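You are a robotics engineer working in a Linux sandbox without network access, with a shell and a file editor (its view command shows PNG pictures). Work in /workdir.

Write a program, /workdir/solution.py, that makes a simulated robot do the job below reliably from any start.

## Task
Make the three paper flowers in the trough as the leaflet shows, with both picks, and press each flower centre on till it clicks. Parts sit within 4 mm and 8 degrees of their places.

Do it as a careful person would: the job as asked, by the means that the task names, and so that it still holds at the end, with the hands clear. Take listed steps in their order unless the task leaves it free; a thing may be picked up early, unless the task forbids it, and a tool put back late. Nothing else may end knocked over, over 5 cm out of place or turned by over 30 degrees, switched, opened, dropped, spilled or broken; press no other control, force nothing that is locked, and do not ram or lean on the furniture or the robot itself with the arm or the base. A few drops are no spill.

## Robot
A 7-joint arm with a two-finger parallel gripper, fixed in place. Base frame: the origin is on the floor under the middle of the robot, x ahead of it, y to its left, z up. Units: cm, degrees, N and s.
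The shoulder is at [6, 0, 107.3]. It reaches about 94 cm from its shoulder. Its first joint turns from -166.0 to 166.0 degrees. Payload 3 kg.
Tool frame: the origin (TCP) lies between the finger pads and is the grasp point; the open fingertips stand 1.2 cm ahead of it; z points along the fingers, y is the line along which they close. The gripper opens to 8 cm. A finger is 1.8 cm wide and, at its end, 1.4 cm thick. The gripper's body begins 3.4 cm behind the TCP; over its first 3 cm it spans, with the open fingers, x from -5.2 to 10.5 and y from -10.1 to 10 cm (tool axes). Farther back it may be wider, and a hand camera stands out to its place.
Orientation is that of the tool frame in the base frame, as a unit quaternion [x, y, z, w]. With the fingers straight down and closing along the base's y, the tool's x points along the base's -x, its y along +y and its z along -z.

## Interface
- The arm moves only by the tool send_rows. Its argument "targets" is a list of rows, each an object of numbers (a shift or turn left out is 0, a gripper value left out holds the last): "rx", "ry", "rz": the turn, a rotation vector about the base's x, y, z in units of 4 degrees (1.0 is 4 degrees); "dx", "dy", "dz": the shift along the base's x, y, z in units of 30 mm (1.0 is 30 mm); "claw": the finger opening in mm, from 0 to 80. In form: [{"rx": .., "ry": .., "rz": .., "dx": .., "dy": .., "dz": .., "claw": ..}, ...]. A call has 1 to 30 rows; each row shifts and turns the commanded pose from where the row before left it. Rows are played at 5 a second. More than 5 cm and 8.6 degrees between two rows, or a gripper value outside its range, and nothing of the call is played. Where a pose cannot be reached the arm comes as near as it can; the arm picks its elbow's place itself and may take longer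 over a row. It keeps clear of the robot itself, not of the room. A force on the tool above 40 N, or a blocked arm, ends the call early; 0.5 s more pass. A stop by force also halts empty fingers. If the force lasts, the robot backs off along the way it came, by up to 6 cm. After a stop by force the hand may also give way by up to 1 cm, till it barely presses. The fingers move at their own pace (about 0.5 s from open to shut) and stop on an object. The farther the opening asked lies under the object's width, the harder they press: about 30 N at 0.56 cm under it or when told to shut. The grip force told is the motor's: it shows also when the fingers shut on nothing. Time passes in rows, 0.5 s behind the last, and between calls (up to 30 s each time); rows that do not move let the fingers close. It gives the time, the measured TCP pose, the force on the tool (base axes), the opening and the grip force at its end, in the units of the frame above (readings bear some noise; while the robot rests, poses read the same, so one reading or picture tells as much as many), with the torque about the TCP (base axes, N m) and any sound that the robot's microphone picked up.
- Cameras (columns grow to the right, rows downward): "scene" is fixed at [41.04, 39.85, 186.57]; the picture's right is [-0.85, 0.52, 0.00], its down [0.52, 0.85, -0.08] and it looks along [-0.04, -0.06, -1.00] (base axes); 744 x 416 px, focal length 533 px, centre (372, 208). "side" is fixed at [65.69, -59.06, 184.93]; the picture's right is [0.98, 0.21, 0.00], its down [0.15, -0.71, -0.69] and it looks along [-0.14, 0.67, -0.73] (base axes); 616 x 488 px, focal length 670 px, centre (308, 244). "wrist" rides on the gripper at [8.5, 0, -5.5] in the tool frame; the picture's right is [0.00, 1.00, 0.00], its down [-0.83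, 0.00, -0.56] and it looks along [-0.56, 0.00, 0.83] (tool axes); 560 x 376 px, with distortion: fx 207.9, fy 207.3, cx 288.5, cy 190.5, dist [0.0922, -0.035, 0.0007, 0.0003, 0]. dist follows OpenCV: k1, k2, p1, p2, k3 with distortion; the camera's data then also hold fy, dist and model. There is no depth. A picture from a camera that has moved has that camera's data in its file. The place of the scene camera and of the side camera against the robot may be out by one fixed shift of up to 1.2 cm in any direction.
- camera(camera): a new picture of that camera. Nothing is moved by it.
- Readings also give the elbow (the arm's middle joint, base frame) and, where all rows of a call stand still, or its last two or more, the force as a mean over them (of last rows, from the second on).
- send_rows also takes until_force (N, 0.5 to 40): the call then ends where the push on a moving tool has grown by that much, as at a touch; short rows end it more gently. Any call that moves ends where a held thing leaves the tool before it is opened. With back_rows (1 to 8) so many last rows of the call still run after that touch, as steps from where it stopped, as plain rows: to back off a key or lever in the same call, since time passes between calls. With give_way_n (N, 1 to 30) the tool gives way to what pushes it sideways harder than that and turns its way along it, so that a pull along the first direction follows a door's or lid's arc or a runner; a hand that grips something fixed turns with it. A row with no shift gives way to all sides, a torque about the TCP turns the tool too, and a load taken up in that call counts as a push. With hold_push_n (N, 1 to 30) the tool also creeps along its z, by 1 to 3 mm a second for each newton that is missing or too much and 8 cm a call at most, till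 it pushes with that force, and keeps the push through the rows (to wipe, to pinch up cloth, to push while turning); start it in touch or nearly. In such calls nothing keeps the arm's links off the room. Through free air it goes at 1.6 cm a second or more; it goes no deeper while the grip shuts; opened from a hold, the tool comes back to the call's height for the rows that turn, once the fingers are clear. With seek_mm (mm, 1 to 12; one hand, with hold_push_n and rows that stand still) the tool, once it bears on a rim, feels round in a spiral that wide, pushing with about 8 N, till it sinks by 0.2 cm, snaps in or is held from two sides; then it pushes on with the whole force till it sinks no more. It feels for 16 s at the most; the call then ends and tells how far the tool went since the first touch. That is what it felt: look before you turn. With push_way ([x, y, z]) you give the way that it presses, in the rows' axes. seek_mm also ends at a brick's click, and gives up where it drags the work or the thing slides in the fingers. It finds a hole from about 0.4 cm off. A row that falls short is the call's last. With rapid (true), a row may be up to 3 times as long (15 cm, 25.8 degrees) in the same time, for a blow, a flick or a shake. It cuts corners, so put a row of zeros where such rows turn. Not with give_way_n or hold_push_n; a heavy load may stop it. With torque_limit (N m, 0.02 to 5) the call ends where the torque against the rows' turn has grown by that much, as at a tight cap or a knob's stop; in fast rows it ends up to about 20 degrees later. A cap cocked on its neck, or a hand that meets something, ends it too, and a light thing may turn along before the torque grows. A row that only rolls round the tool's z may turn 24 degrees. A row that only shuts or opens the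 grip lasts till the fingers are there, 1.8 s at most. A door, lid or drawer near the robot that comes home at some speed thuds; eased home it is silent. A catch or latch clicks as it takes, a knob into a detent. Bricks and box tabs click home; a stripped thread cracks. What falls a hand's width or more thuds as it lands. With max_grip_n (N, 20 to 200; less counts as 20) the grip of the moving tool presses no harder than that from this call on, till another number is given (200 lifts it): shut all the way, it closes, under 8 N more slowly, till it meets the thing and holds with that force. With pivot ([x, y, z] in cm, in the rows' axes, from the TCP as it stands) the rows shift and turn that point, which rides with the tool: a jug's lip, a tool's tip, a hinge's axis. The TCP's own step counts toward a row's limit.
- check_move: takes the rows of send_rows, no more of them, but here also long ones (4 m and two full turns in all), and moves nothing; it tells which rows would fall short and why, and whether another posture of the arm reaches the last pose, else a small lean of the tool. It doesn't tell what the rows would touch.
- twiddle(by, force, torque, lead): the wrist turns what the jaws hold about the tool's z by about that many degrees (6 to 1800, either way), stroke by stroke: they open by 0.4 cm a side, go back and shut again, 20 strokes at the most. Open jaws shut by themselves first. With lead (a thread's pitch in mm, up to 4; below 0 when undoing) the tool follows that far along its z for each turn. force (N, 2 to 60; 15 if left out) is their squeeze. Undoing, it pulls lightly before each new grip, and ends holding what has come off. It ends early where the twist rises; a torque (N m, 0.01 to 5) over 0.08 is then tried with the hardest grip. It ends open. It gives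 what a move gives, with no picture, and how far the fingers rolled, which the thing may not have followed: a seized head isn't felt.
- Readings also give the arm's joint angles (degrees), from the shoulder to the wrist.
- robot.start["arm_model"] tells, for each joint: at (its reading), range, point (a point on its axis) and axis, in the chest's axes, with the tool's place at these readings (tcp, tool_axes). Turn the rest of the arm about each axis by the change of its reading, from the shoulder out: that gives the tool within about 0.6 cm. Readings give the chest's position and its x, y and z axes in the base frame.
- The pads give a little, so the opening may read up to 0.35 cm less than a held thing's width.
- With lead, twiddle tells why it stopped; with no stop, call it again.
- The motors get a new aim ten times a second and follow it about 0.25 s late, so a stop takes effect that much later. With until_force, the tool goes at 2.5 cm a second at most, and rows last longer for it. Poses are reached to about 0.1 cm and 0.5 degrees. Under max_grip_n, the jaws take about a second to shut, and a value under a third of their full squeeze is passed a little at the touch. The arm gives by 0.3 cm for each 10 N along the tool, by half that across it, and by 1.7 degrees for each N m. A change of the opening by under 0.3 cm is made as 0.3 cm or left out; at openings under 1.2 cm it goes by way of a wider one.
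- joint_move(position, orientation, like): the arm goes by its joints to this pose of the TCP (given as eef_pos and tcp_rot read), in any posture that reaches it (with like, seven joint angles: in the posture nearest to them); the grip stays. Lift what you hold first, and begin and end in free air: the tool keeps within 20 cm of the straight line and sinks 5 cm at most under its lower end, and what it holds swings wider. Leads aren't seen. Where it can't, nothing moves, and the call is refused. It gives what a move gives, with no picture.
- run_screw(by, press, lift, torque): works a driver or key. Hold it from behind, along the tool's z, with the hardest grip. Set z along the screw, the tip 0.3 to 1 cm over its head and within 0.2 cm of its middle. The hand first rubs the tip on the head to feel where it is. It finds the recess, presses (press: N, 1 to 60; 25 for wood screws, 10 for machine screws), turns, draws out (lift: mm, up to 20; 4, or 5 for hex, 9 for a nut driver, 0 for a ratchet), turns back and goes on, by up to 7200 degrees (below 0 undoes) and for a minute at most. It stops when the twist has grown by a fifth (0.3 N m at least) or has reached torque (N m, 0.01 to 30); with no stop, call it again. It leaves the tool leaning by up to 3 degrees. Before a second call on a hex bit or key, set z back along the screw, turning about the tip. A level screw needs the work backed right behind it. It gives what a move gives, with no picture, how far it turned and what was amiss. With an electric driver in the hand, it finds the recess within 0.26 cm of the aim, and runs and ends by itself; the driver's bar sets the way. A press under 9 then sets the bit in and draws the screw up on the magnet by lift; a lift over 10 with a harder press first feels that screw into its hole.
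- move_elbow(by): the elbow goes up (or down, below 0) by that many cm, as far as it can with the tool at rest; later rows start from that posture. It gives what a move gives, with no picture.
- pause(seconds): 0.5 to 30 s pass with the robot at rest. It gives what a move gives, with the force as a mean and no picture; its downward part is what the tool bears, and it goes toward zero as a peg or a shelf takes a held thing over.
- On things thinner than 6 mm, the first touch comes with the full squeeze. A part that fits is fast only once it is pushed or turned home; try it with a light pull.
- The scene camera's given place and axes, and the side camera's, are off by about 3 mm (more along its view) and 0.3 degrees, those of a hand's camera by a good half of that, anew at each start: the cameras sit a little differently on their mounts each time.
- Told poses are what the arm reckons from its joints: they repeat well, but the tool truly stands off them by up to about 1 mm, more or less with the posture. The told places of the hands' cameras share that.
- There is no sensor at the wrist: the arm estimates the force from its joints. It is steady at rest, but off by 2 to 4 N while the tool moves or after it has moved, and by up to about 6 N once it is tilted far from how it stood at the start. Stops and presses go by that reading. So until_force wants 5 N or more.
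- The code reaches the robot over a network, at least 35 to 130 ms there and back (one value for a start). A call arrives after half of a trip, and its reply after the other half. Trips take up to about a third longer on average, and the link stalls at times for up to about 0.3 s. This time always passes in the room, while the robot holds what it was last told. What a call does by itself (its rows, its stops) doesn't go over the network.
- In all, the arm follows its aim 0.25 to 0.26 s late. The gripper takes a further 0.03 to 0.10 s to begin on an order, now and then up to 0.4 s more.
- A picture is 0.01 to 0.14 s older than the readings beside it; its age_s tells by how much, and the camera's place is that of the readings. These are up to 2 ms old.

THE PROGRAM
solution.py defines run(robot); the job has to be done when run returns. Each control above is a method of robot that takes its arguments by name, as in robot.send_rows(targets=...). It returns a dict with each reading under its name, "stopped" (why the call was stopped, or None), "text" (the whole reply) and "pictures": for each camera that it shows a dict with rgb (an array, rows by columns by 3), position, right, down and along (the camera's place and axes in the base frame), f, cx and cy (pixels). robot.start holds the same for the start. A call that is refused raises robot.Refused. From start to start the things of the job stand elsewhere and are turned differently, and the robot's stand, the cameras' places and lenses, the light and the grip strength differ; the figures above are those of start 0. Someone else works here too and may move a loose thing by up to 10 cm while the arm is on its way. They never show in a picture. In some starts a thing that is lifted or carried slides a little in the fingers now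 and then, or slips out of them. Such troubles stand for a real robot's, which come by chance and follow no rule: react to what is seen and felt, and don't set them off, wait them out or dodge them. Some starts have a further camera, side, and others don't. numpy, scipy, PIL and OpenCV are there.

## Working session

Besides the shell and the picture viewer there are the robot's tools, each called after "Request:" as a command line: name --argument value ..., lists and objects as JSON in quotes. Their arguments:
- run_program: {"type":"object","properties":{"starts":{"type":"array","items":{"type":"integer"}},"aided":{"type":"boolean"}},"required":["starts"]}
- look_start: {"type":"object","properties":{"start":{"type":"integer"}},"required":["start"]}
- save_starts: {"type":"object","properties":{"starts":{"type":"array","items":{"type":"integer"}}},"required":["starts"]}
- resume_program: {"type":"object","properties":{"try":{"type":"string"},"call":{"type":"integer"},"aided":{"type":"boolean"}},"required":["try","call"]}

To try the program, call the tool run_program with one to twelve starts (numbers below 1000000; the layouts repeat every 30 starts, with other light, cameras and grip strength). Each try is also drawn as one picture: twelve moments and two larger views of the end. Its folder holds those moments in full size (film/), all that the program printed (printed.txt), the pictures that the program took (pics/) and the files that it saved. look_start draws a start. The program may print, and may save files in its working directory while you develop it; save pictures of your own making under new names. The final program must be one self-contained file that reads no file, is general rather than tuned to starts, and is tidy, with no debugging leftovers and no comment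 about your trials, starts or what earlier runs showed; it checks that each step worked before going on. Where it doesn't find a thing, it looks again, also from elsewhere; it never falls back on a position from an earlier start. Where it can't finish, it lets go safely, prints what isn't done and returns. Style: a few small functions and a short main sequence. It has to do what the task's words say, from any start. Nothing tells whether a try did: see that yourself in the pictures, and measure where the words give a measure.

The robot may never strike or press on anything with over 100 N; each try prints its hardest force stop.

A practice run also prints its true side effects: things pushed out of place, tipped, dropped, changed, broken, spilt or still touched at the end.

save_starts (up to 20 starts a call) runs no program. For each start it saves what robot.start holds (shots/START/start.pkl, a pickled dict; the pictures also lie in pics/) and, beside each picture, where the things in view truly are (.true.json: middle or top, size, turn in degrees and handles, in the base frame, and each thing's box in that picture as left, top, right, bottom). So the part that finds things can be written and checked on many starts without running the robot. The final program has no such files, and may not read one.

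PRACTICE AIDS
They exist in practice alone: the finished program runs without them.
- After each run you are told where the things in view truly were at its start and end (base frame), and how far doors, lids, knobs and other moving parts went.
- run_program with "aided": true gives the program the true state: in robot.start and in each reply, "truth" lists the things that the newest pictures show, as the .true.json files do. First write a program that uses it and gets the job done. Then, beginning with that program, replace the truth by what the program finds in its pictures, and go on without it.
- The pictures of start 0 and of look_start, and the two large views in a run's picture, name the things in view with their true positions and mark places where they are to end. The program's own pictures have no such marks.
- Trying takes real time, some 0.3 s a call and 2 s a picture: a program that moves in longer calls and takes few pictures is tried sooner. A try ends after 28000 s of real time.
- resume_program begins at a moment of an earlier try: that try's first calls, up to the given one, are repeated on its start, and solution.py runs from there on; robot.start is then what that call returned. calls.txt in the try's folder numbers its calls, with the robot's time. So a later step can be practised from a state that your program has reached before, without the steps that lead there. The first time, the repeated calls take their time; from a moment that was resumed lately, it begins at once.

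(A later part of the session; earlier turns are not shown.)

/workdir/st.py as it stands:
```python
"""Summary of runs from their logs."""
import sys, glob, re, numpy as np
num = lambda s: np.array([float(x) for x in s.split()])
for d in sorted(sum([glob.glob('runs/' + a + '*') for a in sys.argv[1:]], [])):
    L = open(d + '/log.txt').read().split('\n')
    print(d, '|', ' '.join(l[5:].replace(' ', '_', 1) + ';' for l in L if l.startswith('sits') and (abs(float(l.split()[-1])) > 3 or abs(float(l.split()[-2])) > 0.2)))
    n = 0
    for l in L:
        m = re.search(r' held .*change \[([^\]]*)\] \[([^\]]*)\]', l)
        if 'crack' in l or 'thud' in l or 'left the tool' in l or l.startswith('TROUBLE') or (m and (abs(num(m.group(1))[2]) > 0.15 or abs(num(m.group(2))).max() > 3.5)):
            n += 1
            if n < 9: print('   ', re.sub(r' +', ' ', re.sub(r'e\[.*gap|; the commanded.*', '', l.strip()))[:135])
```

Request:
run_program --starts '[220,221,222,223,224,225,226,227,228,229,230,231]' --aided false

```text
start 220: the program ran to its end; ended at 1070 s after 870 calls; force stops 0; side effects: none; picture: runs/081_start220/film.png
truly, at the start (base frame, cm): flower trough middle [56.4, 33.7, 77.4], turned 180.0 degrees; short stem middle [83.3, 24.7, 79.9], turned -38.0 degrees; leaf pair middle [35.8, 48.3, 76.7], turned -47.0 degrees; large petal ring middle [39.5, 67.3, 76.9], turned -37.0 degrees; small petal ring middle [40.9, 55.0, 76.8], turned -37.0 degrees; long stem middle [88.5, 20.7, 81.4], turned -38.0 degrees; leaf pair middle [29.0, 53.4, 76.7], turned -32.0 degrees; large petal ring middle [32.7, 72.5, 76.9], turned -37.0 degrees; small petal ring middle [34.1, 60.2, 76.8], turned -37.0 degrees; medium stem middle [78.2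, 28.7, 80.6], turned -38.0 degrees; leaf pair middle [22.2, 58.5, 76.7], turned -17.0 degrees; large petal ring middle [46.4, 62.2, 76.9], turned -37.0 degrees; small petal ring middle [27.4, 65.2, 76.8], turned -37.0 degrees; heart pick middle [80.6, 15.5, 78.3], turned -38.0 degrees; butterfly pick middle [74.7, 20.1, 78.3], turned -38.0 degrees; flower centre middle [75.6, 14.6, 76.3], turned -79.0 degrees
truly, at the end (base frame, cm): flower trough middle [56.4, 33.7, 77.4], turned 180.0 degrees; short stem middle [63.9, 33.1, 81.5], turned -34.0 degrees; leaf pair middle [56.4, 33.0, 81.5], turned -161.0 degrees; large petal ring middle [63.9, 33.1, 83.9], turned -121.0 degrees; small petal ring middle [63.9, 33.1, 84.7], turned -122.0 degrees; long stem middle [56.4, 33.1, 83.0], turned 0.0 degrees; leaf pair middle [63.8, 33.1, 81.5], turned -160.0 degrees; large petal ring middle [56.4, 33.1, 86.9], turned -107.0 degrees; small petal ring middle [56.4, 33.1, 87.7], turned -44.0 degrees; medium stem middle [48.9, 33.1, 82.2], turned -44.0 degrees; leaf pair middle [48.8, 33.1, 81.5], turned -161.0 degrees; large petal ring middle [48.7, 33.2, 85.4], turned 180.0 degrees; small petal ring middle [48.9, 33.1, 86.2], turned -108.0 degrees; heart pick middle [60.1, 35.6, 79.9], turned 0.0 degrees; butterfly pick middle [52.7, 35.7, 79.9], turned 0.0 degrees; flower centre middle [63.9, 33.1, 85.9], turned -75.0 degrees
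Trying again: the white ring is not in the hand
Trying again: the white ring is not in the hand
Trying again: the white ring is not in the hand
calls 870 pics 202 cpu 115 done 17

start 221: the program ran to its end; ended at 967 s after 748 calls; force stops 0; side effects: none; picture: runs/081_start221/film.png
truly, at the start (base frame, cm): flower trough middle [62.1, -2.7, 77.4], turned 137.0 degrees; short stem middle [70.6, -33.5, 79.9], turned -90.0 degrees; leaf pair middle [53.6, 17.1, 76.7], turned -101.0 degrees; large petal ring middle [71.3, 25.2, 76.9], turned -91.0 degrees; small petal ring middle [62.1, 16.9, 76.8], turned -91.0 degrees; long stem middle [70.6, -40.0, 81.4], turned -90.0 degrees; leaf pair middle [53.8, 25.6, 76.7], turned -86.0 degrees; large petal ring middle [71.4, 33.7, 76.9], turned -91.0 degrees; small petal ring middle [62.3, 25.4, 76.8], turned -91.0 degrees; medium stem middle [70.6, -27.0, 80.6], turned -90.0 degrees; leaf pair middle [54.0, 34.1, 76.7], turned -71.0 degrees; large petal ring middle [71.1, 16.7, 76.9], turned -91.0 degrees; small petal ring middle [62.5, 33.8, 76.8], turned -91.0 degrees; heart pick middle [61.6, -37.0, 78.3], turned -90.0 degrees; butterfly pick middle [61.6, -29.5, 78.3], turned -90.0 degrees; flower centre middle [59.2, -41.6, 76.3], turned 111.0 degrees
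truly, at the end (base frame, cm): flower trough middle [62.1, -2.7, 77.4], turned 137.0 degrees; short stem middle [67.2, -8.2, 81.5], turned -104.0 degrees; leaf pair middle [67.2, -8.2, 81.5], turned -23.0 degrees; large petal ring middle [67.3, -8.2, 83.9], turned 138.0 degrees; small petal ring middle [67.3, -8.2, 84.7], turned -162.0 degrees; long stem middle [61.7, -3.1, 83.0], turned -72.0 degrees; leaf pair middle [56.1, 2.0, 81.5], turned 159.0 degrees; large petal ring middle [61.7, -3.1, 86.9], turned -115.0 degrees; small petal ring middle [61.7, -3.1, 87.7], turned -88.0 degrees; medium stem middle [56.2, 2.0, 82.2], turned -86.0 degrees; leaf pair middle [61.7, -3.1, 81.5], turned 157.0 degrees; large petal ring middle [56.1, 2.0, 85.4], turned 138.0 degrees; small petal ring middle [56.2, 1.9, 86.2], turned -150.0 degrees; heart pick middle [66.2, -3.8, 79.9], turned -42.0 degrees; butterfly pick middle [60.7, 1.3, 79.9], turned -43.0 degrees; flower centre middle [67.2, -8.2, 85.9], turned 83.0 degrees
calls 748 pics 177 cpu 88 done 17

start 222: the program ran to its end; ended at 969 s after 716 calls; force stops 0; side effects: none; picture: runs/081_start222/film.png
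truly, at the start (base frame, cm): flower trough middle [43.8, 37.0, 77.4], turned 129.0 degrees; short stem middle [72.9, 25.1, 79.9], turned -46.0 degrees; leaf pair middle [24.3, 52.0, 76.7], turned -57.0 degrees; large petal ring middle [31.4, 70.1, 76.9], turned -47.0 degrees; small petal ring middle [30.6, 57.7, 76.8], turned -47.0 degrees; long stem middle [77.4, 20.5, 81.4], turned -46.0 degrees; leaf pair middle [18.6, 58.2, 76.7], turned -42.0 degrees; large petal ring middle [25.7, 76.3, 76.9], turned -47.0 degrees; small petal ring middle [24.8, 64.0, 76.8], turned -47.0 degrees; medium stem middle [68.3, 29.7, 80.6], turned -46.0 degrees; leaf pair middle [12.8, 64.5, 76.7], turned -27.0 degrees; large petal ring middle [37.3, 63.8, 76.9], turned -47.0 degrees; small petal ring middle [19.1, 70.2, 76.8], turned -47.0 degrees; heart pick middle [68.9, 16.3, 78.3], turned -46.0 degrees; butterfly pick middle [63.6, 21.7, 78.3], turned -46.0 degrees; flower centre middle [72.4, 11.7, 76.3], turned -135.0 degrees
truly, at the end (base frame, cm): flower trough middle [43.8, 37.0, 77.4], turned 129.0 degrees; short stem middle [48.0, 30.8, 81.5], turned 8.0 degrees; leaf pair middle [48.0, 30.8, 81.5], turned -32.0 degrees; large petal ring middle [48.1, 30.8, 83.9], turned -51.0 degrees; small petal ring middle [48.0, 30.8, 84.7], turned -51.0 degrees; long stem middle [43.4, 36.7, 83.0], turned -20.0 degrees; leaf pair middle [43.4, 36.7, 81.5], turned -32.0 degrees; large petal ring middle [43.4, 36.7, 86.9], turned -87.0 degrees; small petal ring middle [43.4, 36.7, 87.7], turned -95.0 degrees; medium stem middle [38.6, 42.5, 82.2], turned -5.0 degrees; leaf pair middle [38.6, 42.5, 81.5], turned -29.0 degrees; large petal ring middle [38.7, 42.5, 85.4],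 turned -15.0 degrees; small petal ring middle [38.7, 42.5, 86.2], turned -86.0 degrees; heart pick middle [47.7, 35.4, 79.9], turned -50.0 degrees; butterfly pick middle [43.0, 41.2, 79.9], turned -51.0 degrees; flower centre middle [48.0, 30.8, 85.9], turned -158.0 degrees
calls 716 pics 184 cpu 98 done 17

start 223: the program ran to its end; ended at 972 s after 768 calls; force stops 0; side effects: none; picture: runs/081_start223/film.png
truly, at the start (base frame, cm): flower trough middle [48.9, 39.6, 77.4], turned 8.0 degrees; short stem middle [77.9, 24.0, 79.9], turned -50.0 degrees; leaf pair middle [31.0, 46.6, 76.7], turned -50.0 degrees; large petal ring middle [35.7, 65.5, 76.9], turned -40.0 degrees; small petal ring middle [36.5, 53.2, 76.8], turned -40.0 degrees; long stem middle [82.1, 19.0, 81.4], turned -50.0 degrees; leaf pair middle [24.5, 52.1, 76.7], turned -35.0 degrees; large petal ring middle [29.2, 71.0, 76.9], turned -40.0 degrees; small petal ring middle [29.9, 58.6, 76.8], turned -40.0 degrees; medium stem middle [73.7, 29.0, 80.6], turned -50.0 degrees; leaf pair middle [18.0, 57.5, 76.7], turned -20.0 degrees; large petal ring middle [42.3, 60.0, 76.9], turned -40.0 degrees; small petal ring middle [23.5, 64.0, 76.8], turned -40.0 degrees; heart pick middle [73.2, 15.6, 78.3], turned -50.0 degrees; butterfly pick middle [68.4, 21.3, 78.3], turned -50.0 degrees; flower centre middle [72.0, 0.8, 76.3], turned 175.0 degrees
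truly, at the end (base frame, cm): flower trough middle [48.9, 39.6, 77.4], turned 8.0 degrees; short stem middle [41.4, 39.1, 81.5], turned 34.0 degrees; leaf pair middle [41.4, 39.1, 81.5], turned -151.0 degrees; large petal ring middle [41.4, 39.1, 83.9], turned 10.0 degrees; small petal ring middle [41.5, 39.2, 84.7], turned -171.0 degrees; long stem middle [48.9, 40.2, 83.0], turned 8.0 degrees; leaf pair middle [48.9, 40.2, 81.5], turned -151.0 degrees; large petal ring middle [48.9, 40.3, 86.9], turned -64.0 degrees; small petal ring middle [48.9, 40.3, 87.7], turned -37.0 degrees; medium stem middle [56.3, 41.3, 82.2], turned -54.0 degrees; leaf pair middle [56.3, 41.3, 81.5], turned -151.0 degrees; large petal ring middle [56.2, 41.2, 85.4], turned -136.0 degrees; small petal ring middle [56.3, 41.3, 86.2], turned -63.0 degrees; heart pick middle [45.6, 37.1, 79.9], turned 8.0 degrees; butterfly pick middle [52.9, 38.2, 79.9], turned 8.0 degrees; flower centre middle [41.4, 39.1, 85.9], turned -131.0 degrees
calls 768 pics 192 cpu 96 done 17

start 224: the program ran to its end; ended at 1280 s after 1539 calls; force stops 0; side effects: none; picture: runs/081_start224/film.png
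truly, at the start (base frame, cm): flower trough middle [51.9, 45.1, 77.4], turned 144.0 degrees; short stem middle [77.6, 30.5, 79.9], turned -39.0 degrees; leaf pair middle [27.7, 53.0, 76.7], turned -63.0 degrees; large petal ring middle [36.4, 70.4, 76.9], turned -53.0 degrees; small petal ring middle [34.4, 58.2, 76.8], turned -53.0 degrees; long stem middle [82.7, 26.5, 81.4], turned -39.0 degrees; leaf pair middle [22.5, 59.8, 76.7], turned -48.0 degrees; large petal ring middle [31.3, 77.2, 76.9], turned -53.0 degrees; small petal ring middle [29.3, 64.9, 76.8], turned -53.0 degrees; medium stem middle [72.6, 34.6, 80.6], turned -39.0 degrees; leaf pair middle [17.4, 66.6, 76.7], turned -33.0 degrees; large petal ring middle [41.6, 63.6, 76.9], turned -53.0 degrees; small petal ring middle [24.2, 71.7, 76.8], turned -53.0 degrees; heart pick middle [74.7, 21.3, 78.3], turned -39.0 degrees; butterfly pick middle [68.9, 26.0, 78.3], turned -39.0 degrees; flower centre middle [79.3, 14.8, 76.3], turned 143.0 degrees
truly, at the end (base frame, cm): flower trough middle [51.9, 45.1, 77.4], turned 144.0 degrees; short stem middle [57.6, 40.2, 81.5], turned 22.0 degrees; leaf pair middle [57.6, 40.2, 81.5], turned -19.0 degrees; large petal ring middle [57.6, 40.2, 83.9], turned -37.0 degrees; small petal ring middle [57.6, 40.2, 84.7], turned -35.0 degrees; long stem middle [51.6, 44.6, 83.0], turned 18.0 degrees; leaf pair middle [51.6, 44.6, 81.5], turned -16.0 degrees; large petal ring middle [51.6, 44.6, 86.9], turned -72.0 degrees; small petal ring middle [51.6, 44.7, 87.7], turned -82.0 degrees; medium stem middle [45.5, 49.1, 82.2], turned -5.0 degrees; leaf pair middle [45.5, 49.1, 81.5], turned 166.0 degrees; large petal ring middle [45.7, 49.1, 85.4],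 turned -2.0 degrees; small petal ring middle [45.6, 49.1, 86.2], turned -72.0 degrees; heart pick middle [56.1, 44.5, 79.9], turned -36.0 degrees; butterfly pick middle [50.1, 49.0, 79.9], turned -36.0 degrees; flower centre middle [57.6, 40.2, 85.9], turned -117.0 degrees
calls 1539 pics 197 cpu 211 done 17

start 225: the program ran to its end; ended at 969 s after 737 calls; force stops 0; side effects: none; picture: runs/081_start225/film.png
truly, at the start (base frame, cm): flower trough middle [53.4, 32.9, 77.4], turned 163.0 degrees; short stem middle [80.7, 19.1, 79.9], turned -45.0 degrees; leaf pair middle [34.7, 42.9, 76.7], turned -55.0 degrees; large petal ring middle [40.9, 61.3, 76.9], turned -45.0 degrees; small petal ring middle [40.6, 49.0, 76.8], turned -45.0 degrees; long stem middle [85.3, 14.5, 81.4], turned -45.0 degrees; leaf pair middle [28.6, 48.9, 76.7], turned -40.0 degrees; large petal ring middle [34.8, 67.3, 76.9], turned -45.0 degrees; small petal ring middle [34.6, 54.9, 76.8], turned -45.0 degrees; medium stem middle [76.1, 23.7, 80.6], turned -45.0 degrees; leaf pair middle [22.6, 54.8, 76.7], turned -25.0 degrees; large petal ring middle [47.0, 55.3, 76.9], turned -45.0 degrees; small petal ring middle [28.6, 60.8, 76.8], turned -45.0 degrees; heart pick middle [76.8, 10.3, 78.3], turned -45.0 degrees; butterfly pick middle [71.5, 15.6, 78.3], turned -45.0 degrees; flower centre middle [67.5, 0.1, 76.3], turned 3.0 degrees
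truly, at the end (base frame, cm): flower trough middle [53.4, 32.9, 77.4], turned 163.0 degrees; short stem middle [60.4, 30.2, 81.5], turned -95.0 degrees; leaf pair middle [60.4, 30.2, 81.5], turned 4.0 degrees; large petal ring middle [60.4, 30.1, 83.9], turned -137.0 degrees; small petal ring middle [60.5, 30.2, 84.7], turned 162.0 degrees; long stem middle [53.2, 32.3, 83.0], turned -2.0 degrees; leaf pair middle [53.2, 32.3, 81.5], turned -177.0 degrees; large petal ring middle [53.2, 32.4, 86.9], turned -88.0 degrees; small petal ring middle [53.3, 32.4, 87.7], turned -60.0 degrees; medium stem middle [46.1, 34.5, 82.2], turned -8.0 degrees; leaf pair middle [46.1, 34.4, 81.5], turned -175.0 degrees; large petal ring middle [46.1, 34.4, 85.4], turned -53.0 degrees; small petal ring middle [46.1, 34.5, 86.2], turned -52.0 degrees; heart pick middle [57.6, 33.7, 79.9], turned -16.0 degrees; butterfly pick middle [50.4, 35.9, 79.9], turned -17.0 degrees; flower centre middle [60.4, 30.2, 85.9], turned 36.0 degrees
calls 737 pics 178 cpu 86 done 17

start 226: the program ran to its end; ended at 1046 s after 861 calls; force stops 0; side effects: none; picture: runs/081_start226/film.png
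truly, at the start (base frame, cm): flower trough middle [38.4, 32.1, 77.4], turned -50.0 degrees; short stem middle [69.7, 21.6, 79.9], turned -42.0 degrees; leaf pair middle [20.4, 47.3, 76.7], turned -58.0 degrees; large petal ring middle [27.7, 65.3, 76.9], turned -48.0 degrees; small petal ring middle [26.7, 53.0, 76.8], turned -48.0 degrees; long stem middle [74.6, 17.2, 81.4], turned -42.0 degrees; leaf pair middle [14.7, 53.6, 76.7], turned -43.0 degrees; large petal ring middle [22.0, 71.6, 76.9], turned -48.0 degrees; small petal ring middle [21.0, 59.3, 76.8], turned -48.0 degrees; medium stem middle [64.9, 25.9, 80.6], turned -42.0 degrees; leaf pair middle [9.0, 59.9, 76.7], turned -28.0 degrees; large petal ring middle [33.5, 59.0, 76.9], turned -48.0 degrees; small petal ring middle [15.4, 65.5, 76.8], turned -48.0 degrees; heart pick middle [66.3, 12.5, 78.3], turned -42.0 degrees; butterfly pick middle [60.7, 17.6, 78.3], turned -42.0 degrees; flower centre middle [75.3, 20.2, 76.3], turned 112.0 degrees
truly, at the end (base frame, cm): flower trough middle [38.4, 32.1, 77.4], turned -50.0 degrees; short stem middle [34.0, 38.3, 81.5], turned -6.0 degrees; leaf pair middle [34.0, 38.3, 81.5], turned 151.0 degrees; large petal ring middle [34.1, 38.3, 83.9], turned -50.0 degrees; small petal ring middle [34.1, 38.3, 84.7], turned -50.0 degrees; long stem middle [38.8, 32.5, 83.0], turned 1.0 degrees; leaf pair middle [38.8, 32.5, 81.5], turned -30.0 degrees; large petal ring middle [38.9, 32.5, 86.9], turned -122.0 degrees; small petal ring middle [38.8, 32.6, 87.7], turned -94.0 degrees; medium stem middle [43.6, 26.8, 82.2], turned -39.0 degrees; leaf pair middle [43.7, 26.7, 81.5], turned -30.0 degrees; large petal ring middle [43.7, 26.7, 85.4],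 turned -51.0 degrees; small petal ring middle [43.6, 26.7, 86.2], turned -122.0 degrees; heart pick middle [34.4, 33.7, 79.9], turned -50.0 degrees; butterfly pick middle [39.3, 28.0, 79.9], turned -50.0 degrees; flower centre middle [34.0, 38.3, 85.9], turned 165.0 degrees
calls 861 pics 188 cpu 95 done 17

start 227: the program ran to its end; ended at 942 s after 792 calls; force stops 0; side effects: none; picture: runs/081_start227/film.png
truly, at the start (base frame, cm): flower trough middle [49.1, 50.6, 77.4], turned -126.0 degrees; short stem middle [77.0, 32.3, 79.9], turned -42.0 degrees; leaf pair middle [28.9, 53.3, 76.7], turned -58.0 degrees; large petal ring middle [36.1, 71.3, 76.9], turned -48.0 degrees; small petal ring middle [35.2, 59.0, 76.8], turned -48.0 degrees; long stem middle [81.9, 27.9, 81.4], turned -42.0 degrees; leaf pair middle [23.2, 59.5, 76.7], turned -43.0 degrees; large petal ring middle [30.4, 77.6, 76.9], turned -48.0 degrees; small petal ring middle [29.5, 65.3, 76.8], turned -48.0 degrees; medium stem middle [72.1, 36.6, 80.6], turned -42.0 degrees; leaf pair middle [17.5, 65.8, 76.7], turned -28.0 degrees; large petal ring middle [41.9, 65.0, 76.9], turned -48.0 degrees; small petal ring middle [23.8, 71.5, 76.8], turned -48.0 degrees; heart pick middle [73.6, 23.2, 78.3], turned -42.0 degrees; butterfly pick middle [68.0, 28.2, 78.3], turned -42.0 degrees; flower centre middle [61.1, 20.5, 76.3], turned -137.0 degrees
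truly, at the end (base frame, cm): flower trough middle [49.1, 50.6, 77.4], turned -126.0 degrees; short stem middle [54.0, 56.3, 81.5], turned -21.0 degrees; leaf pair middle [54.0, 56.3, 81.5], turned -105.0 degrees; large petal ring middle [54.0, 56.3, 83.9], turned -126.0 degrees; small petal ring middle [54.0, 56.3, 84.7], turned -65.0 degrees; long stem middle [49.6, 50.2, 83.0], turned 10.0 degrees; leaf pair middle [49.6, 50.2, 81.5], turned -105.0 degrees; large petal ring middle [49.7, 50.2, 86.9], turned -90.0 degrees; small petal ring middle [49.6, 50.3, 87.7], turned -80.0 degrees; medium stem middle [45.2, 44.1, 82.2], turned -37.0 degrees; leaf pair middle [45.2, 44.1, 81.5], turned -105.0 degrees; large petal ring middle [45.2, 44.1, 85.4], turned -126.0 degrees; small petal ring middle [45.3, 44.1, 86.2], turned -54.0 degrees; heart pick middle [49.7, 54.7, 79.9], turned 54.0 degrees; butterfly pick middle [45.3, 48.7, 79.9], turned 54.0 degrees; flower centre middle [54.0, 56.3, 85.9], turned -114.0 degrees
calls 792 pics 183 cpu 92 done 17

start 228: the program ran to its end; ended at 1124 s after 906 calls; force stops 0; side effects: none; picture: runs/081_start228/film.png
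truly, at the start (base frame, cm): flower trough middle [46.8, 42.1, 77.4], turned -124.0 degrees; short stem middle [78.0, 30.3, 79.9], turned -43.0 degrees; leaf pair middle [26.8, 59.4, 76.7], turned -55.0 degrees; large petal ring middle [33.1, 77.8, 76.9], turned -45.0 degrees; small petal ring middle [32.8, 65.4, 76.8], turned -45.0 degrees; long stem middle [82.7, 25.9, 81.4], turned -43.0 degrees; leaf pair middle [20.8, 65.4, 76.7], turned -40.0 degrees; large petal ring middle [27.1, 83.8, 76.9], turned -45.0 degrees; small petal ring middle [26.8, 71.4, 76.8], turned -45.0 degrees; medium stem middle [73.2, 34.8, 80.6], turned -43.0 degrees; leaf pair middle [14.8, 71.4, 76.7], turned -25.0 degrees; large petal ring middle [39.2, 71.7, 76.9], turned -45.0 degrees; small petal ring middle [20.8, 77.4, 76.8], turned -45.0 degrees; heart pick middle [74.3, 21.4, 78.3], turned -43.0 degrees; butterfly pick middle [68.9, 26.5, 78.3], turned -43.0 degrees; flower centre middle [63.9, 11.9, 76.3], turned 104.0 degrees
truly, at the end (base frame, cm): flower trough middle [46.8, 42.1, 77.4], turned -124.0 degrees; short stem middle [51.4, 48.0, 81.5], turned -17.0 degrees; leaf pair middle [51.4, 48.0, 81.5], turned -103.0 degrees; large petal ring middle [51.4, 48.0, 83.9], turned -3.0 degrees; small petal ring middle [51.4, 48.0, 84.7], turned -65.0 degrees; long stem middle [47.3, 41.8, 83.0], turned 12.0 degrees; leaf pair middle [47.3, 41.8, 81.5], turned -102.0 degrees; large petal ring middle [47.3, 41.8, 86.9], turned -51.0 degrees; small petal ring middle [47.3, 41.8, 87.7], turned -78.0 degrees; medium stem middle [43.1, 35.6, 82.2], turned -34.0 degrees; leaf pair middle [43.1, 35.6, 81.5], turned -103.0 degrees; large petal ring middle [43.0, 35.5, 85.4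], turned -124.0 degrees; small petal ring middle [43.1, 35.6, 86.2], turned -51.0 degrees; heart pick middle [47.2, 46.4, 79.9], turned 56.0 degrees; butterfly pick middle [43.0, 40.1, 79.9], turned 56.0 degrees; flower centre middle [51.4, 48.0, 85.9], turned 146.0 degrees
Trying again: the white ring did not go on
calls 906 pics 197 cpu 93 done 17

start 229: the program ran to its end; ended at 1025 s after 827 calls; force stops 0; side effects: none; picture: runs/081_start229/film.png
truly, at the start (base frame, cm): flower trough middle [58.3, 39.9, 77.4], turned -81.0 degrees; short stem middle [83.9, 22.6, 79.9], turned -53.0 degrees; leaf pair middle [36.6, 47.2, 76.7], turned -53.0 degrees; large petal ring middle [42.4, 65.8, 76.9], turned -43.0 degrees; small petal ring middle [42.4, 53.4, 76.8], turned -43.0 degrees; long stem middle [87.8, 17.4, 81.4], turned -53.0 degrees; leaf pair middle [30.4, 53.0, 76.7], turned -38.0 degrees; large petal ring middle [36.2, 71.6, 76.9], turned -43.0 degrees; small petal ring middle [36.2, 59.2, 76.8], turned -43.0 degrees; medium stem middle [79.9, 27.8, 80.6], turned -53.0 degrees; leaf pair middle [24.2, 58.9, 76.7], turned -23.0 degrees; large petal ring middle [48.6, 59.9, 76.9], turned -43.0 degrees; small petal ring middle [30.1, 65.0, 76.8], turned -43.0 degrees; heart pick middle [78.8, 14.4, 78.3], turned -53.0 degrees; butterfly pick middle [74.3, 20.3, 78.3], turned -53.0 degrees; flower centre middle [90.3, 9.4, 76.3], turned -115.0 degrees
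truly, at the end (base frame, cm): flower trough middle [58.3, 39.9, 77.4], turned -81.0 degrees; short stem middle [57.7, 47.4, 81.5], turned -11.0 degrees; leaf pair middle [58.9, 40.0, 81.5], turned -62.0 degrees; large petal ring middle [57.8, 47.4, 83.9], turned -82.0 degrees; small petal ring middle [57.8, 47.4, 84.7], turned -81.0 degrees; long stem middle [58.9, 40.0, 83.0], turned 19.0 degrees; leaf pair middle [57.8, 47.4, 81.5], turned -61.0 degrees; large petal ring middle [58.9, 40.0, 86.9], turned -81.0 degrees; small petal ring middle [58.9, 40.0, 87.7], turned -36.0 degrees; medium stem middle [60.0, 32.6, 82.2], turned 10.0 degrees; leaf pair middle [60.0, 32.6, 81.5], turned -61.0 degrees; large petal ring middle [60.0, 32.5, 85.4], turned -79.0 degrees; small petal ring middle [60.0, 32.5, 86.2], turned -80.0 degrees; heart pick middle [55.7, 43.3, 79.9], turned -81.0 degrees; butterfly pick middle [56.9, 35.8, 79.9], turned -81.0 degrees; flower centre middle [57.8, 47.4, 85.9], turned -33.0 degrees
calls 827 pics 188 cpu 111 done 17

start 230: the program ran to its end; ended at 1036 s after 831 calls; force stops 0; side effects: none; picture: runs/081_start230/film.png
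truly, at the start (base frame, cm): flower trough middle [50.7, 39.9, 77.4], turned 55.0 degrees; short stem middle [80.7, 19.1, 79.9], turned -45.0 degrees; leaf pair middle [31.4, 44.3, 76.7], turned -56.0 degrees; large petal ring middle [38.0, 62.6, 76.9], turned -46.0 degrees; small petal ring middle [37.5, 50.3, 76.8], turned -46.0 degrees; long stem middle [85.3, 14.5, 81.4], turned -45.0 degrees; leaf pair middle [25.5, 50.4, 76.7], turned -41.0 degrees; large petal ring middle [32.0, 68.7, 76.9], turned -46.0 degrees; small petal ring middle [31.6, 56.3, 76.8], turned -46.0 degrees; medium stem middle [76.1, 23.7, 80.6], turned -45.0 degrees; leaf pair middle [19.5, 56.5, 76.7], turned -26.0 degrees; large petal ring middle [44.0, 56.5, 76.9], turned -46.0 degrees; small petal ring middle [25.7, 62.4, 76.8], turned -46.0 degrees; heart pick middle [76.8, 10.3, 78.3], turned -45.0 degrees; butterfly pick middle [71.5, 15.6, 78.3], turned -45.0 degrees; flower centre middle [85.3, 4.9, 76.3], turned -157.0 degrees
truly, at the end (base frame, cm): flower trough middle [50.7, 39.9, 77.4], turned 55.0 degrees; short stem middle [45.9, 34.1, 81.5], turned -50.0 degrees; leaf pair middle [45.9, 34.1, 81.5], turned -105.0 degrees; large petal ring middle [45.9, 34.1, 83.9], turned -65.0 degrees; small petal ring middle [45.9, 34.1, 84.7], turned -65.0 degrees; long stem middle [50.2, 40.2, 83.0], turned 10.0 degrees; leaf pair middle [50.2, 40.2, 81.5], turned -104.0 degrees; large petal ring middle [50.2, 40.2, 86.9], turned -125.0 degrees; small petal ring middle [50.2, 40.2, 87.7], turned -79.0 degrees; medium stem middle [54.5, 46.4, 82.2], turned -19.0 degrees; leaf pair middle [54.5, 46.3, 81.5], turned -104.0 degrees; large petal ring middle [54.5, 46.3, 85.4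], turned -88.0 degrees; small petal ring middle [54.5, 46.3, 86.2], turned -88.0 degrees; heart pick middle [50.2, 35.6, 79.9], turned 55.0 degrees; butterfly pick middle [54.5, 41.8, 79.9], turned 55.0 degrees; flower centre middle [45.9, 34.1, 85.9], turned -83.0 degrees
Trying again: the teal pick did not go in
Trying again: the orange ring is not in the hand
calls 831 pics 190 cpu 105 done 17

start 231: the program ran to its end; ended at 1290 s after 1079 calls; force stops 0; side effects: none; picture: runs/081_start231/film.png
truly, at the start (base frame, cm): flower trough middle [49.0, 37.5, 77.4], turned -126.0 degrees; short stem middle [76.2, 16.6, 79.9], turned -44.0 degrees; leaf pair middle [30.1, 40.6, 76.7], turned -55.0 degrees; large petal ring middle [36.6, 58.9, 76.9], turned -45.0 degrees; small petal ring middle [36.2, 46.6, 76.8], turned -45.0 degrees; long stem middle [80.8, 12.0, 81.4], turned -44.0 degrees; leaf pair middle [24.1, 46.6, 76.7], turned -40.0 degrees; large petal ring middle [30.6, 65.0, 76.9], turned -45.0 degrees; small petal ring middle [30.2, 52.6, 76.8], turned -45.0 degrees; medium stem middle [71.5, 21.1, 80.6], turned -44.0 degrees; leaf pair middle [18.1, 52.6, 76.7], turned -25.0 degrees; large petal ring middle [42.6, 52.8, 76.9], turned -45.0 degrees; small petal ring middle [24.2, 58.6, 76.8], turned -45.0 degrees; heart pick middle [72.4, 7.7, 78.3], turned -44.0 degrees; butterfly pick middle [67.0, 13.0, 78.3], turned -44.0 degrees; flower centre middle [81.9, 27.8, 75.8], turned 164.0 degrees
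truly, at the end (base frame, cm): flower trough middle [49.0, 37.5, 77.4], turned -126.0 degrees; short stem middle [53.8, 43.2, 81.5], turned -22.0 degrees; leaf pair middle [49.5, 37.2, 81.5], turned -104.0 degrees; large petal ring middle [53.8, 43.2, 83.9], turned -126.0 degrees; small petal ring middle [53.8, 43.2, 84.7], turned -66.0 degrees; long stem middle [49.5, 37.2, 83.0], turned -6.0 degrees; leaf pair middle [53.8, 43.2, 81.5], turned -108.0 degrees; large petal ring middle [49.5, 37.2, 86.9], turned -90.0 degrees; small petal ring middle [49.5, 37.2, 87.7], turned -36.0 degrees; medium stem middle [45.1, 31.1, 82.2], turned -33.0 degrees; leaf pair middle [45.1, 31.0, 81.5], turned -106.0 degrees; large petal ring middle [45.0, 31.0, 85.4], turned -124.0 degrees; small petal ring middle [45.1, 31.0, 86.2], turned -54.0 degrees; heart pick middle [49.6, 41.7, 79.9], turned 55.0 degrees; butterfly pick middle [45.2, 35.6, 79.9], turned 55.0 degrees; flower centre middle [53.8, 43.2, 85.9], turned -125.0 degrees
calls 1079 pics 204 cpu 161 done 17
```

```bash
cd /workdir && python3 st.py 081 | tail -40; ls runs/081_start220 | head -20; grep -n -B14 -A3 TROUBLE runs/081_start220/log.txt | cut -c1-190 | head -120
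```

```text
runs/081_start220 | green_leaves -0.05 3.6;
    TROUBLE the white ring is not in the hand
    p120 held white ring 0.64 [ 0.06 -0.01 1.26] change [ 0.09 0. -0.13] [-1.04 4.8 -0.01]
    p123 held white ring 0.39 [ 0.22 -0.02 0.88] change [ 0.16 -0. -0.39] [ 2.1 8.85 -0.17]
    TROUBLE the white ring is not in the hand
    p124 held white ring 0.48 [ 0.22 -0.02 0.87] change [ 0.16 -0. -0.41] [ 2.52 8.91 -1.02]
    TROUBLE the white ring is not in the hand
    p172 held yellow centre 0.53 [ 0.09 -0.02 2.04] change [ 0. -0. 0.2] [0.09 0. 0.03]
runs/081_start221 | 
runs/081_start222 | yellow_ring -0.21 0.1; blue_ring -0.28 0.6;
    p115 held white ring 0.66 [0.08 0.03 1.32] change [ 0.07 0.01 -0.07] [ 0.13 3.98 -0.15]
runs/081_start223 | green_leaves -0.11 3.4; yellow_ring -0.21 0.1;
    p27 held dark green stem 0.93 [ 1.18 -0.02 9.44] change [ 0.02 -0.04 0.17] [ 0.26 0.11 -0.12]
runs/081_start224 | green_leaves -0.04 3.8; blue_ring -0.23 -0.5;
runs/081_start225 | green_leaves 0.01 3.3; green_leaves -0.04 20.9;
runs/081_start226 | green_leaves -0.06 -6.2; green_leaves -0.03 3.5; orange_ring -0.21 1.2;
    p9 held red pick 0.97 [ 0.06 -0.82 5.26] change [-0.1 -0.8 -0.23] [ 9.07 -1.14 -0.73]
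    p58 held green leaves 0.94 [0.08 0.01 1.22] change [-0. 0.01 0.02] [ 0.18 -0.02 -6.89]
    p69 held green leaves 0.92 [-0.04 0.01 1.31] change [0. 0.01 0.09] [-0.44 0.06 -8.16]
runs/081_start227 | 
    p17 held teal pick 0.97 [-0.01 0.73 5.53] change [-0.08 0.67 0.01] [-7.4 -0.92 0.21]
runs/081_start228 | green_leaves 0.01 10.2;
    p123 held white ring 0.68 [0.07 0.02 1.3 ] change [ 0.06 -0.02 0.05] [-0.52 3.52 -1.08]
    p124 held white ring 0.63 [ 0.2 -0. 1.27] change [ 0.14 -0.02 -0.03] [-0.15 7.53 0.73]
    TROUBLE the white ring did not go on
    p126 held white ring 0.58 [ 0.23 -0.05 1.16] change [ 0.02 -0.04 -0.11] [ 3.59 1.11 -1.07]
runs/081_start229 | green_leaves -0.03 4.8;
runs/081_start230 | 
    p17 held teal pick 0.96 [-0.01 -1.09 5.32] change [-0.07 -1.06 -0.14] [11.93 -0.83 0.06]
    TROUBLE the teal pick did not go in
    TROUBLE the orange ring is not in the hand
runs/081_start231 | 
calls.txt
d002_table.jpg
d003_leaflet.jpg
d004_trough.jpg
d006_close_red_pick.jpg
d007_close_red_pick.jpg
d009_held.jpg
d009_place.jpg
d010_held.jpg
d010_place.jpg
d011_check_red_pick.jpg
d011_place.jpg
d013_close_teal_pick.jpg
d014_close_teal_pick.jpg
d016_held.jpg
d016_place.jpg
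d017_held.jpg
d017_place.jpg
d018_held.jpg
d018_place.jpg
631-    #527 t581 n1 [40.85 55.02 77.58] h114 j-26 e[-0.01  0.03 -0.01] F[0.2, -0.7, -0.6] gap 4.09 0.0
632-    #528 t582 n1 [40.85 55.02 77.58] h114 j-26 e[-0.01  0.03 -0.01] F[0.3, -0.7, -0.8] gap 4.09 0.1
633-    #529 t583 n1 [40.85 55.02 77.58] h114 j-26 e[-0.01  0.03 -0.01] F[0.3, -0.6, -0.7] gap 4.7 0.0
634-    #530 t584 n1 [40.85 55.02 77.58] h114 j-26 e[-0.01  0.03 -0.01] F[0.4, -0.8, -0.7] gap 4.2 0.1
635-    #531 t585 n1 [40.85 55.02 77.58] h114 j-26 e[-0.01  0.03 -0.01] F[0.3, -0.6, -0.8] gap 4.24 0.2
636-    #532 t586 n1 [40.85 55.02 77.58] h114 j-26 e[-0.01  0.03 -0.01] F[0.3, -0.6, -0.8] gap 4.83 0.0
637-    #533 t591 n1 [40.85 55.02 77.58] h114 j-26 e[-0.01  0.03 -0.01] F[0.3, -0.5, -0.9] gap 3.99 0.8
638-    #534 t592 n1 [40.85 55.02 77.58] h114 j-26 e[-0.01  0.03 -0.01] F[0.2, -0.6, -0.7] gap 3.99 0.8
639- p114 rest white ring 0.99 [ 0.03 -0.01  1.29] change [-0.   -0.01  0.  ] 
640-    #536 t594 n5 [40.91 55.02 81.29] h114 j-29 e[ 0.05  0.03 -0.  ] F[0.3, -0.4, -2.0] gap 3.99 0.5
641-    #537 t596 n5 [47.34 48.97 81.31] h91 j-32 e[0.1  0.06 0.02] F[-0.7, -0.2, -1.6] gap 3.99 1.0
642-    #538 t597 n4 [47.26 48.91 91.77] h90 j-40 e[ 0.02  0.   -0.02] F[0.0, -1.5, -2.9] gap 3.99 0.5
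643-    #539 t600 n13 [60.9  38.23 91.69] h30 j-49 e[ 0.02 -0.02 -0.1 ] F[0.8, 0.3, -1.4] gap 3.99 0.7
644- p115 held white ring 0.38 [0.08 0.   1.23] change [ 0.04  0.01 -0.07] [-0.01  2.32  0.4 ] 
645:TROUBLE the white ring is not in the hand
646- p116 held white ring 0.40 [ 0.07 -0.    1.23] change [ 0.04  0.01 -0.06] [-0.09  2.06  0.12] 
647-    #542 t602 n2 [60.94 38.2  94.49] h30 j-51 e[ 0.06 -0.05 -0.01] F[-0.3, -0.2, -1.2] gap 3.99 0.6
648-    #543 t603 n3 [63.9  33.11 94.47] h30 j-52 e[ 0.02  0.06 -0.03] F[0.3, -0.4, -0.8] gap 3.99 1.0
--
669-miss [ 0.05  0.02 -0.07] [ 1.48 -4.62  0.04]
670-    #554 t618 n9 [63.89 33.11 89.65] h30 j-50 e[ 0.02 -0.01 -0.02] F[0.3, 0.2, -2.4] gap 3.99 0.5
671- p121 held white ring 0.41 [ 0.02 -0.01  1.31] change [-0.04 -0.    0.05] [ 1.11 -2.16  0.55] 
672- p121 base trough 0.90 [56.35 33.59 75.01] yaw 180.0 tilt 0.0 
673- p121 stem light green stem 0.93 [63.85 32.98 76.97] yaw -179.7 tilt 1.0 
674-miss [0.05 0.02 0.01] [-0.04  2.47  0.53]
675-    #556 t621 n9 [64.   33.15 89.66] h30 j-48 e[ 0.03  0.01 -0.02] F[0.9, -1.3, -1.2] gap 3.99 0.8
676- p122 held white ring 0.55 [ 0.06 -0.02  1.27] change [ 0.03 -0.01 -0.04] [-1.4   1.74 -1.01] 
677- p122 base trough 0.91 [56.33 33.59 75.03] yaw 180.0 tilt 0.0 
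678- p122 stem light green stem 0.96 [63.82 32.98 76.98] yaw -180.0 tilt 1.1 
679-miss [ 0.01 -0.01 -0.01] [-0.54 -2.32 -0.92]
680-    #558 t624 n9 [63.94 33.16 89.62] h29 j-49 e[ 0.01  0.02 -0.04] F[0.0, -2.0, -0.6] gap 3.99 0.3
681-    #559 t626 n7 [63.97 33.18 86.96] h29 j-47 e[ 0.04  0.04 -0.  ] F[-0.2, -0.4, -0.5] gap 3.99 1.1
682- p123 held white ring 0.39 [ 0.22 -0.02  0.88] change [ 0.16 -0.   -0.39] [ 2.1   8.85 -0.17] 
683:TROUBLE the white ring is not in the hand
684- p124 held white ring 0.48 [ 0.22 -0.02  0.87] change [ 0.16 -0.   -0.41] [ 2.52  8.91 -1.02] 
685-    #562 t629 n6 [63.99 33.15 94.44] h29 j-52 e[ 0.06  0.01 -0.06] F[0.4, -0.7, -3.0] gap 3.99 1.0
686-    #563 t632 n12 [78.29  3.37 94.46] h40 j-47 e[ 0.01  0.01 -0.04] F[0.2, -1.3, -0.9] gap 3.99 0.3
--
735-    #606 t698 n9 [64.01 33.23 89.77] h28 j-47 e[ 0.05  0.02 -0.04] F[-0.1, 0.0, -2.3] gap 3.95 0.6
736- p135 held white ring 0.50 [ 0.09 -0.03  1.31] change [-0.01 -0.02 -0.  ] [-0.14 -0.34 -1.14] 
737- p135 base trough 0.98 [56.31 33.6  75.09] yaw 179.8 tilt 0.1 
738- p135 stem light green stem 0.91 [63.8  32.97 76.93] yaw 179.1 tilt 1.3 
739-miss [-0.01 -0.05 -0.03] [ 0.08  0.85 -0.44]
740-    #608 t701 n9 [63.97 33.19 89.76] h28 j-47 e[ 0.02  0.03 -0.02] F[0.7, 0.1, -2.1] gap 3.95 0.4
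741- p136 held white ring 0.51 [ 0.09 -0.02  1.32] change [0.   0.01 0.  ] [-0.07  0.25  0.81] 
742- p136 base trough 0.98 [56.32 33.61 75.08] yaw 179.8 tilt 0.1 
743- p136 stem light green stem 0.89 [63.81 32.98 76.92] yaw 178.9 tilt 1.3 
744-miss [ 0.04 -0.   -0.02] [0.12 0.61 0.39]
745-    #610 t704 n7 [64.02 33.14 87.06] h28 j-45 e[ 0.03 -0.02 -0.  ] F[0.6, -0.3, -0.4] gap 3.95 0.9
746- p137 held white ring 0.41 [0.09 0.   1.32] change [-0.    0.03  0.  ] [ 0.49 -0.06  0.92] 
747-    #612 t705 n1 [64.02 33.15 86.83] h28 j-44 e[ 0.03 -0.01  0.02] F[1.0, 0.0, -1.0] gap 3.95 1.2
748- p138 held white ring 0.38 [0.09 0.01 1.31] change [-0.    0.   -0.01] [-0.21 -0.21  0.09] 
749:TROUBLE the white ring is not in the hand
750- p139 held white ring 0.38 [0.09 0.01 1.31] change [-0.    0.   -0.01] [-0.2  -0.12 -0.07] 
751-    #615 t707 n1 [64.01 33.15 86.79] h28 j-44 e[ 0.02 -0.01 -0.02] F[1.2, -1.0, -1.4] gap 4.75 0.0
752-    #616 t708 n1 [64.01 33.15 86.79] h28 j-44 e[ 0.02 -0.01 -0.02] F[1.2, -0.9, -1.5] gap 6.34 0.1
```

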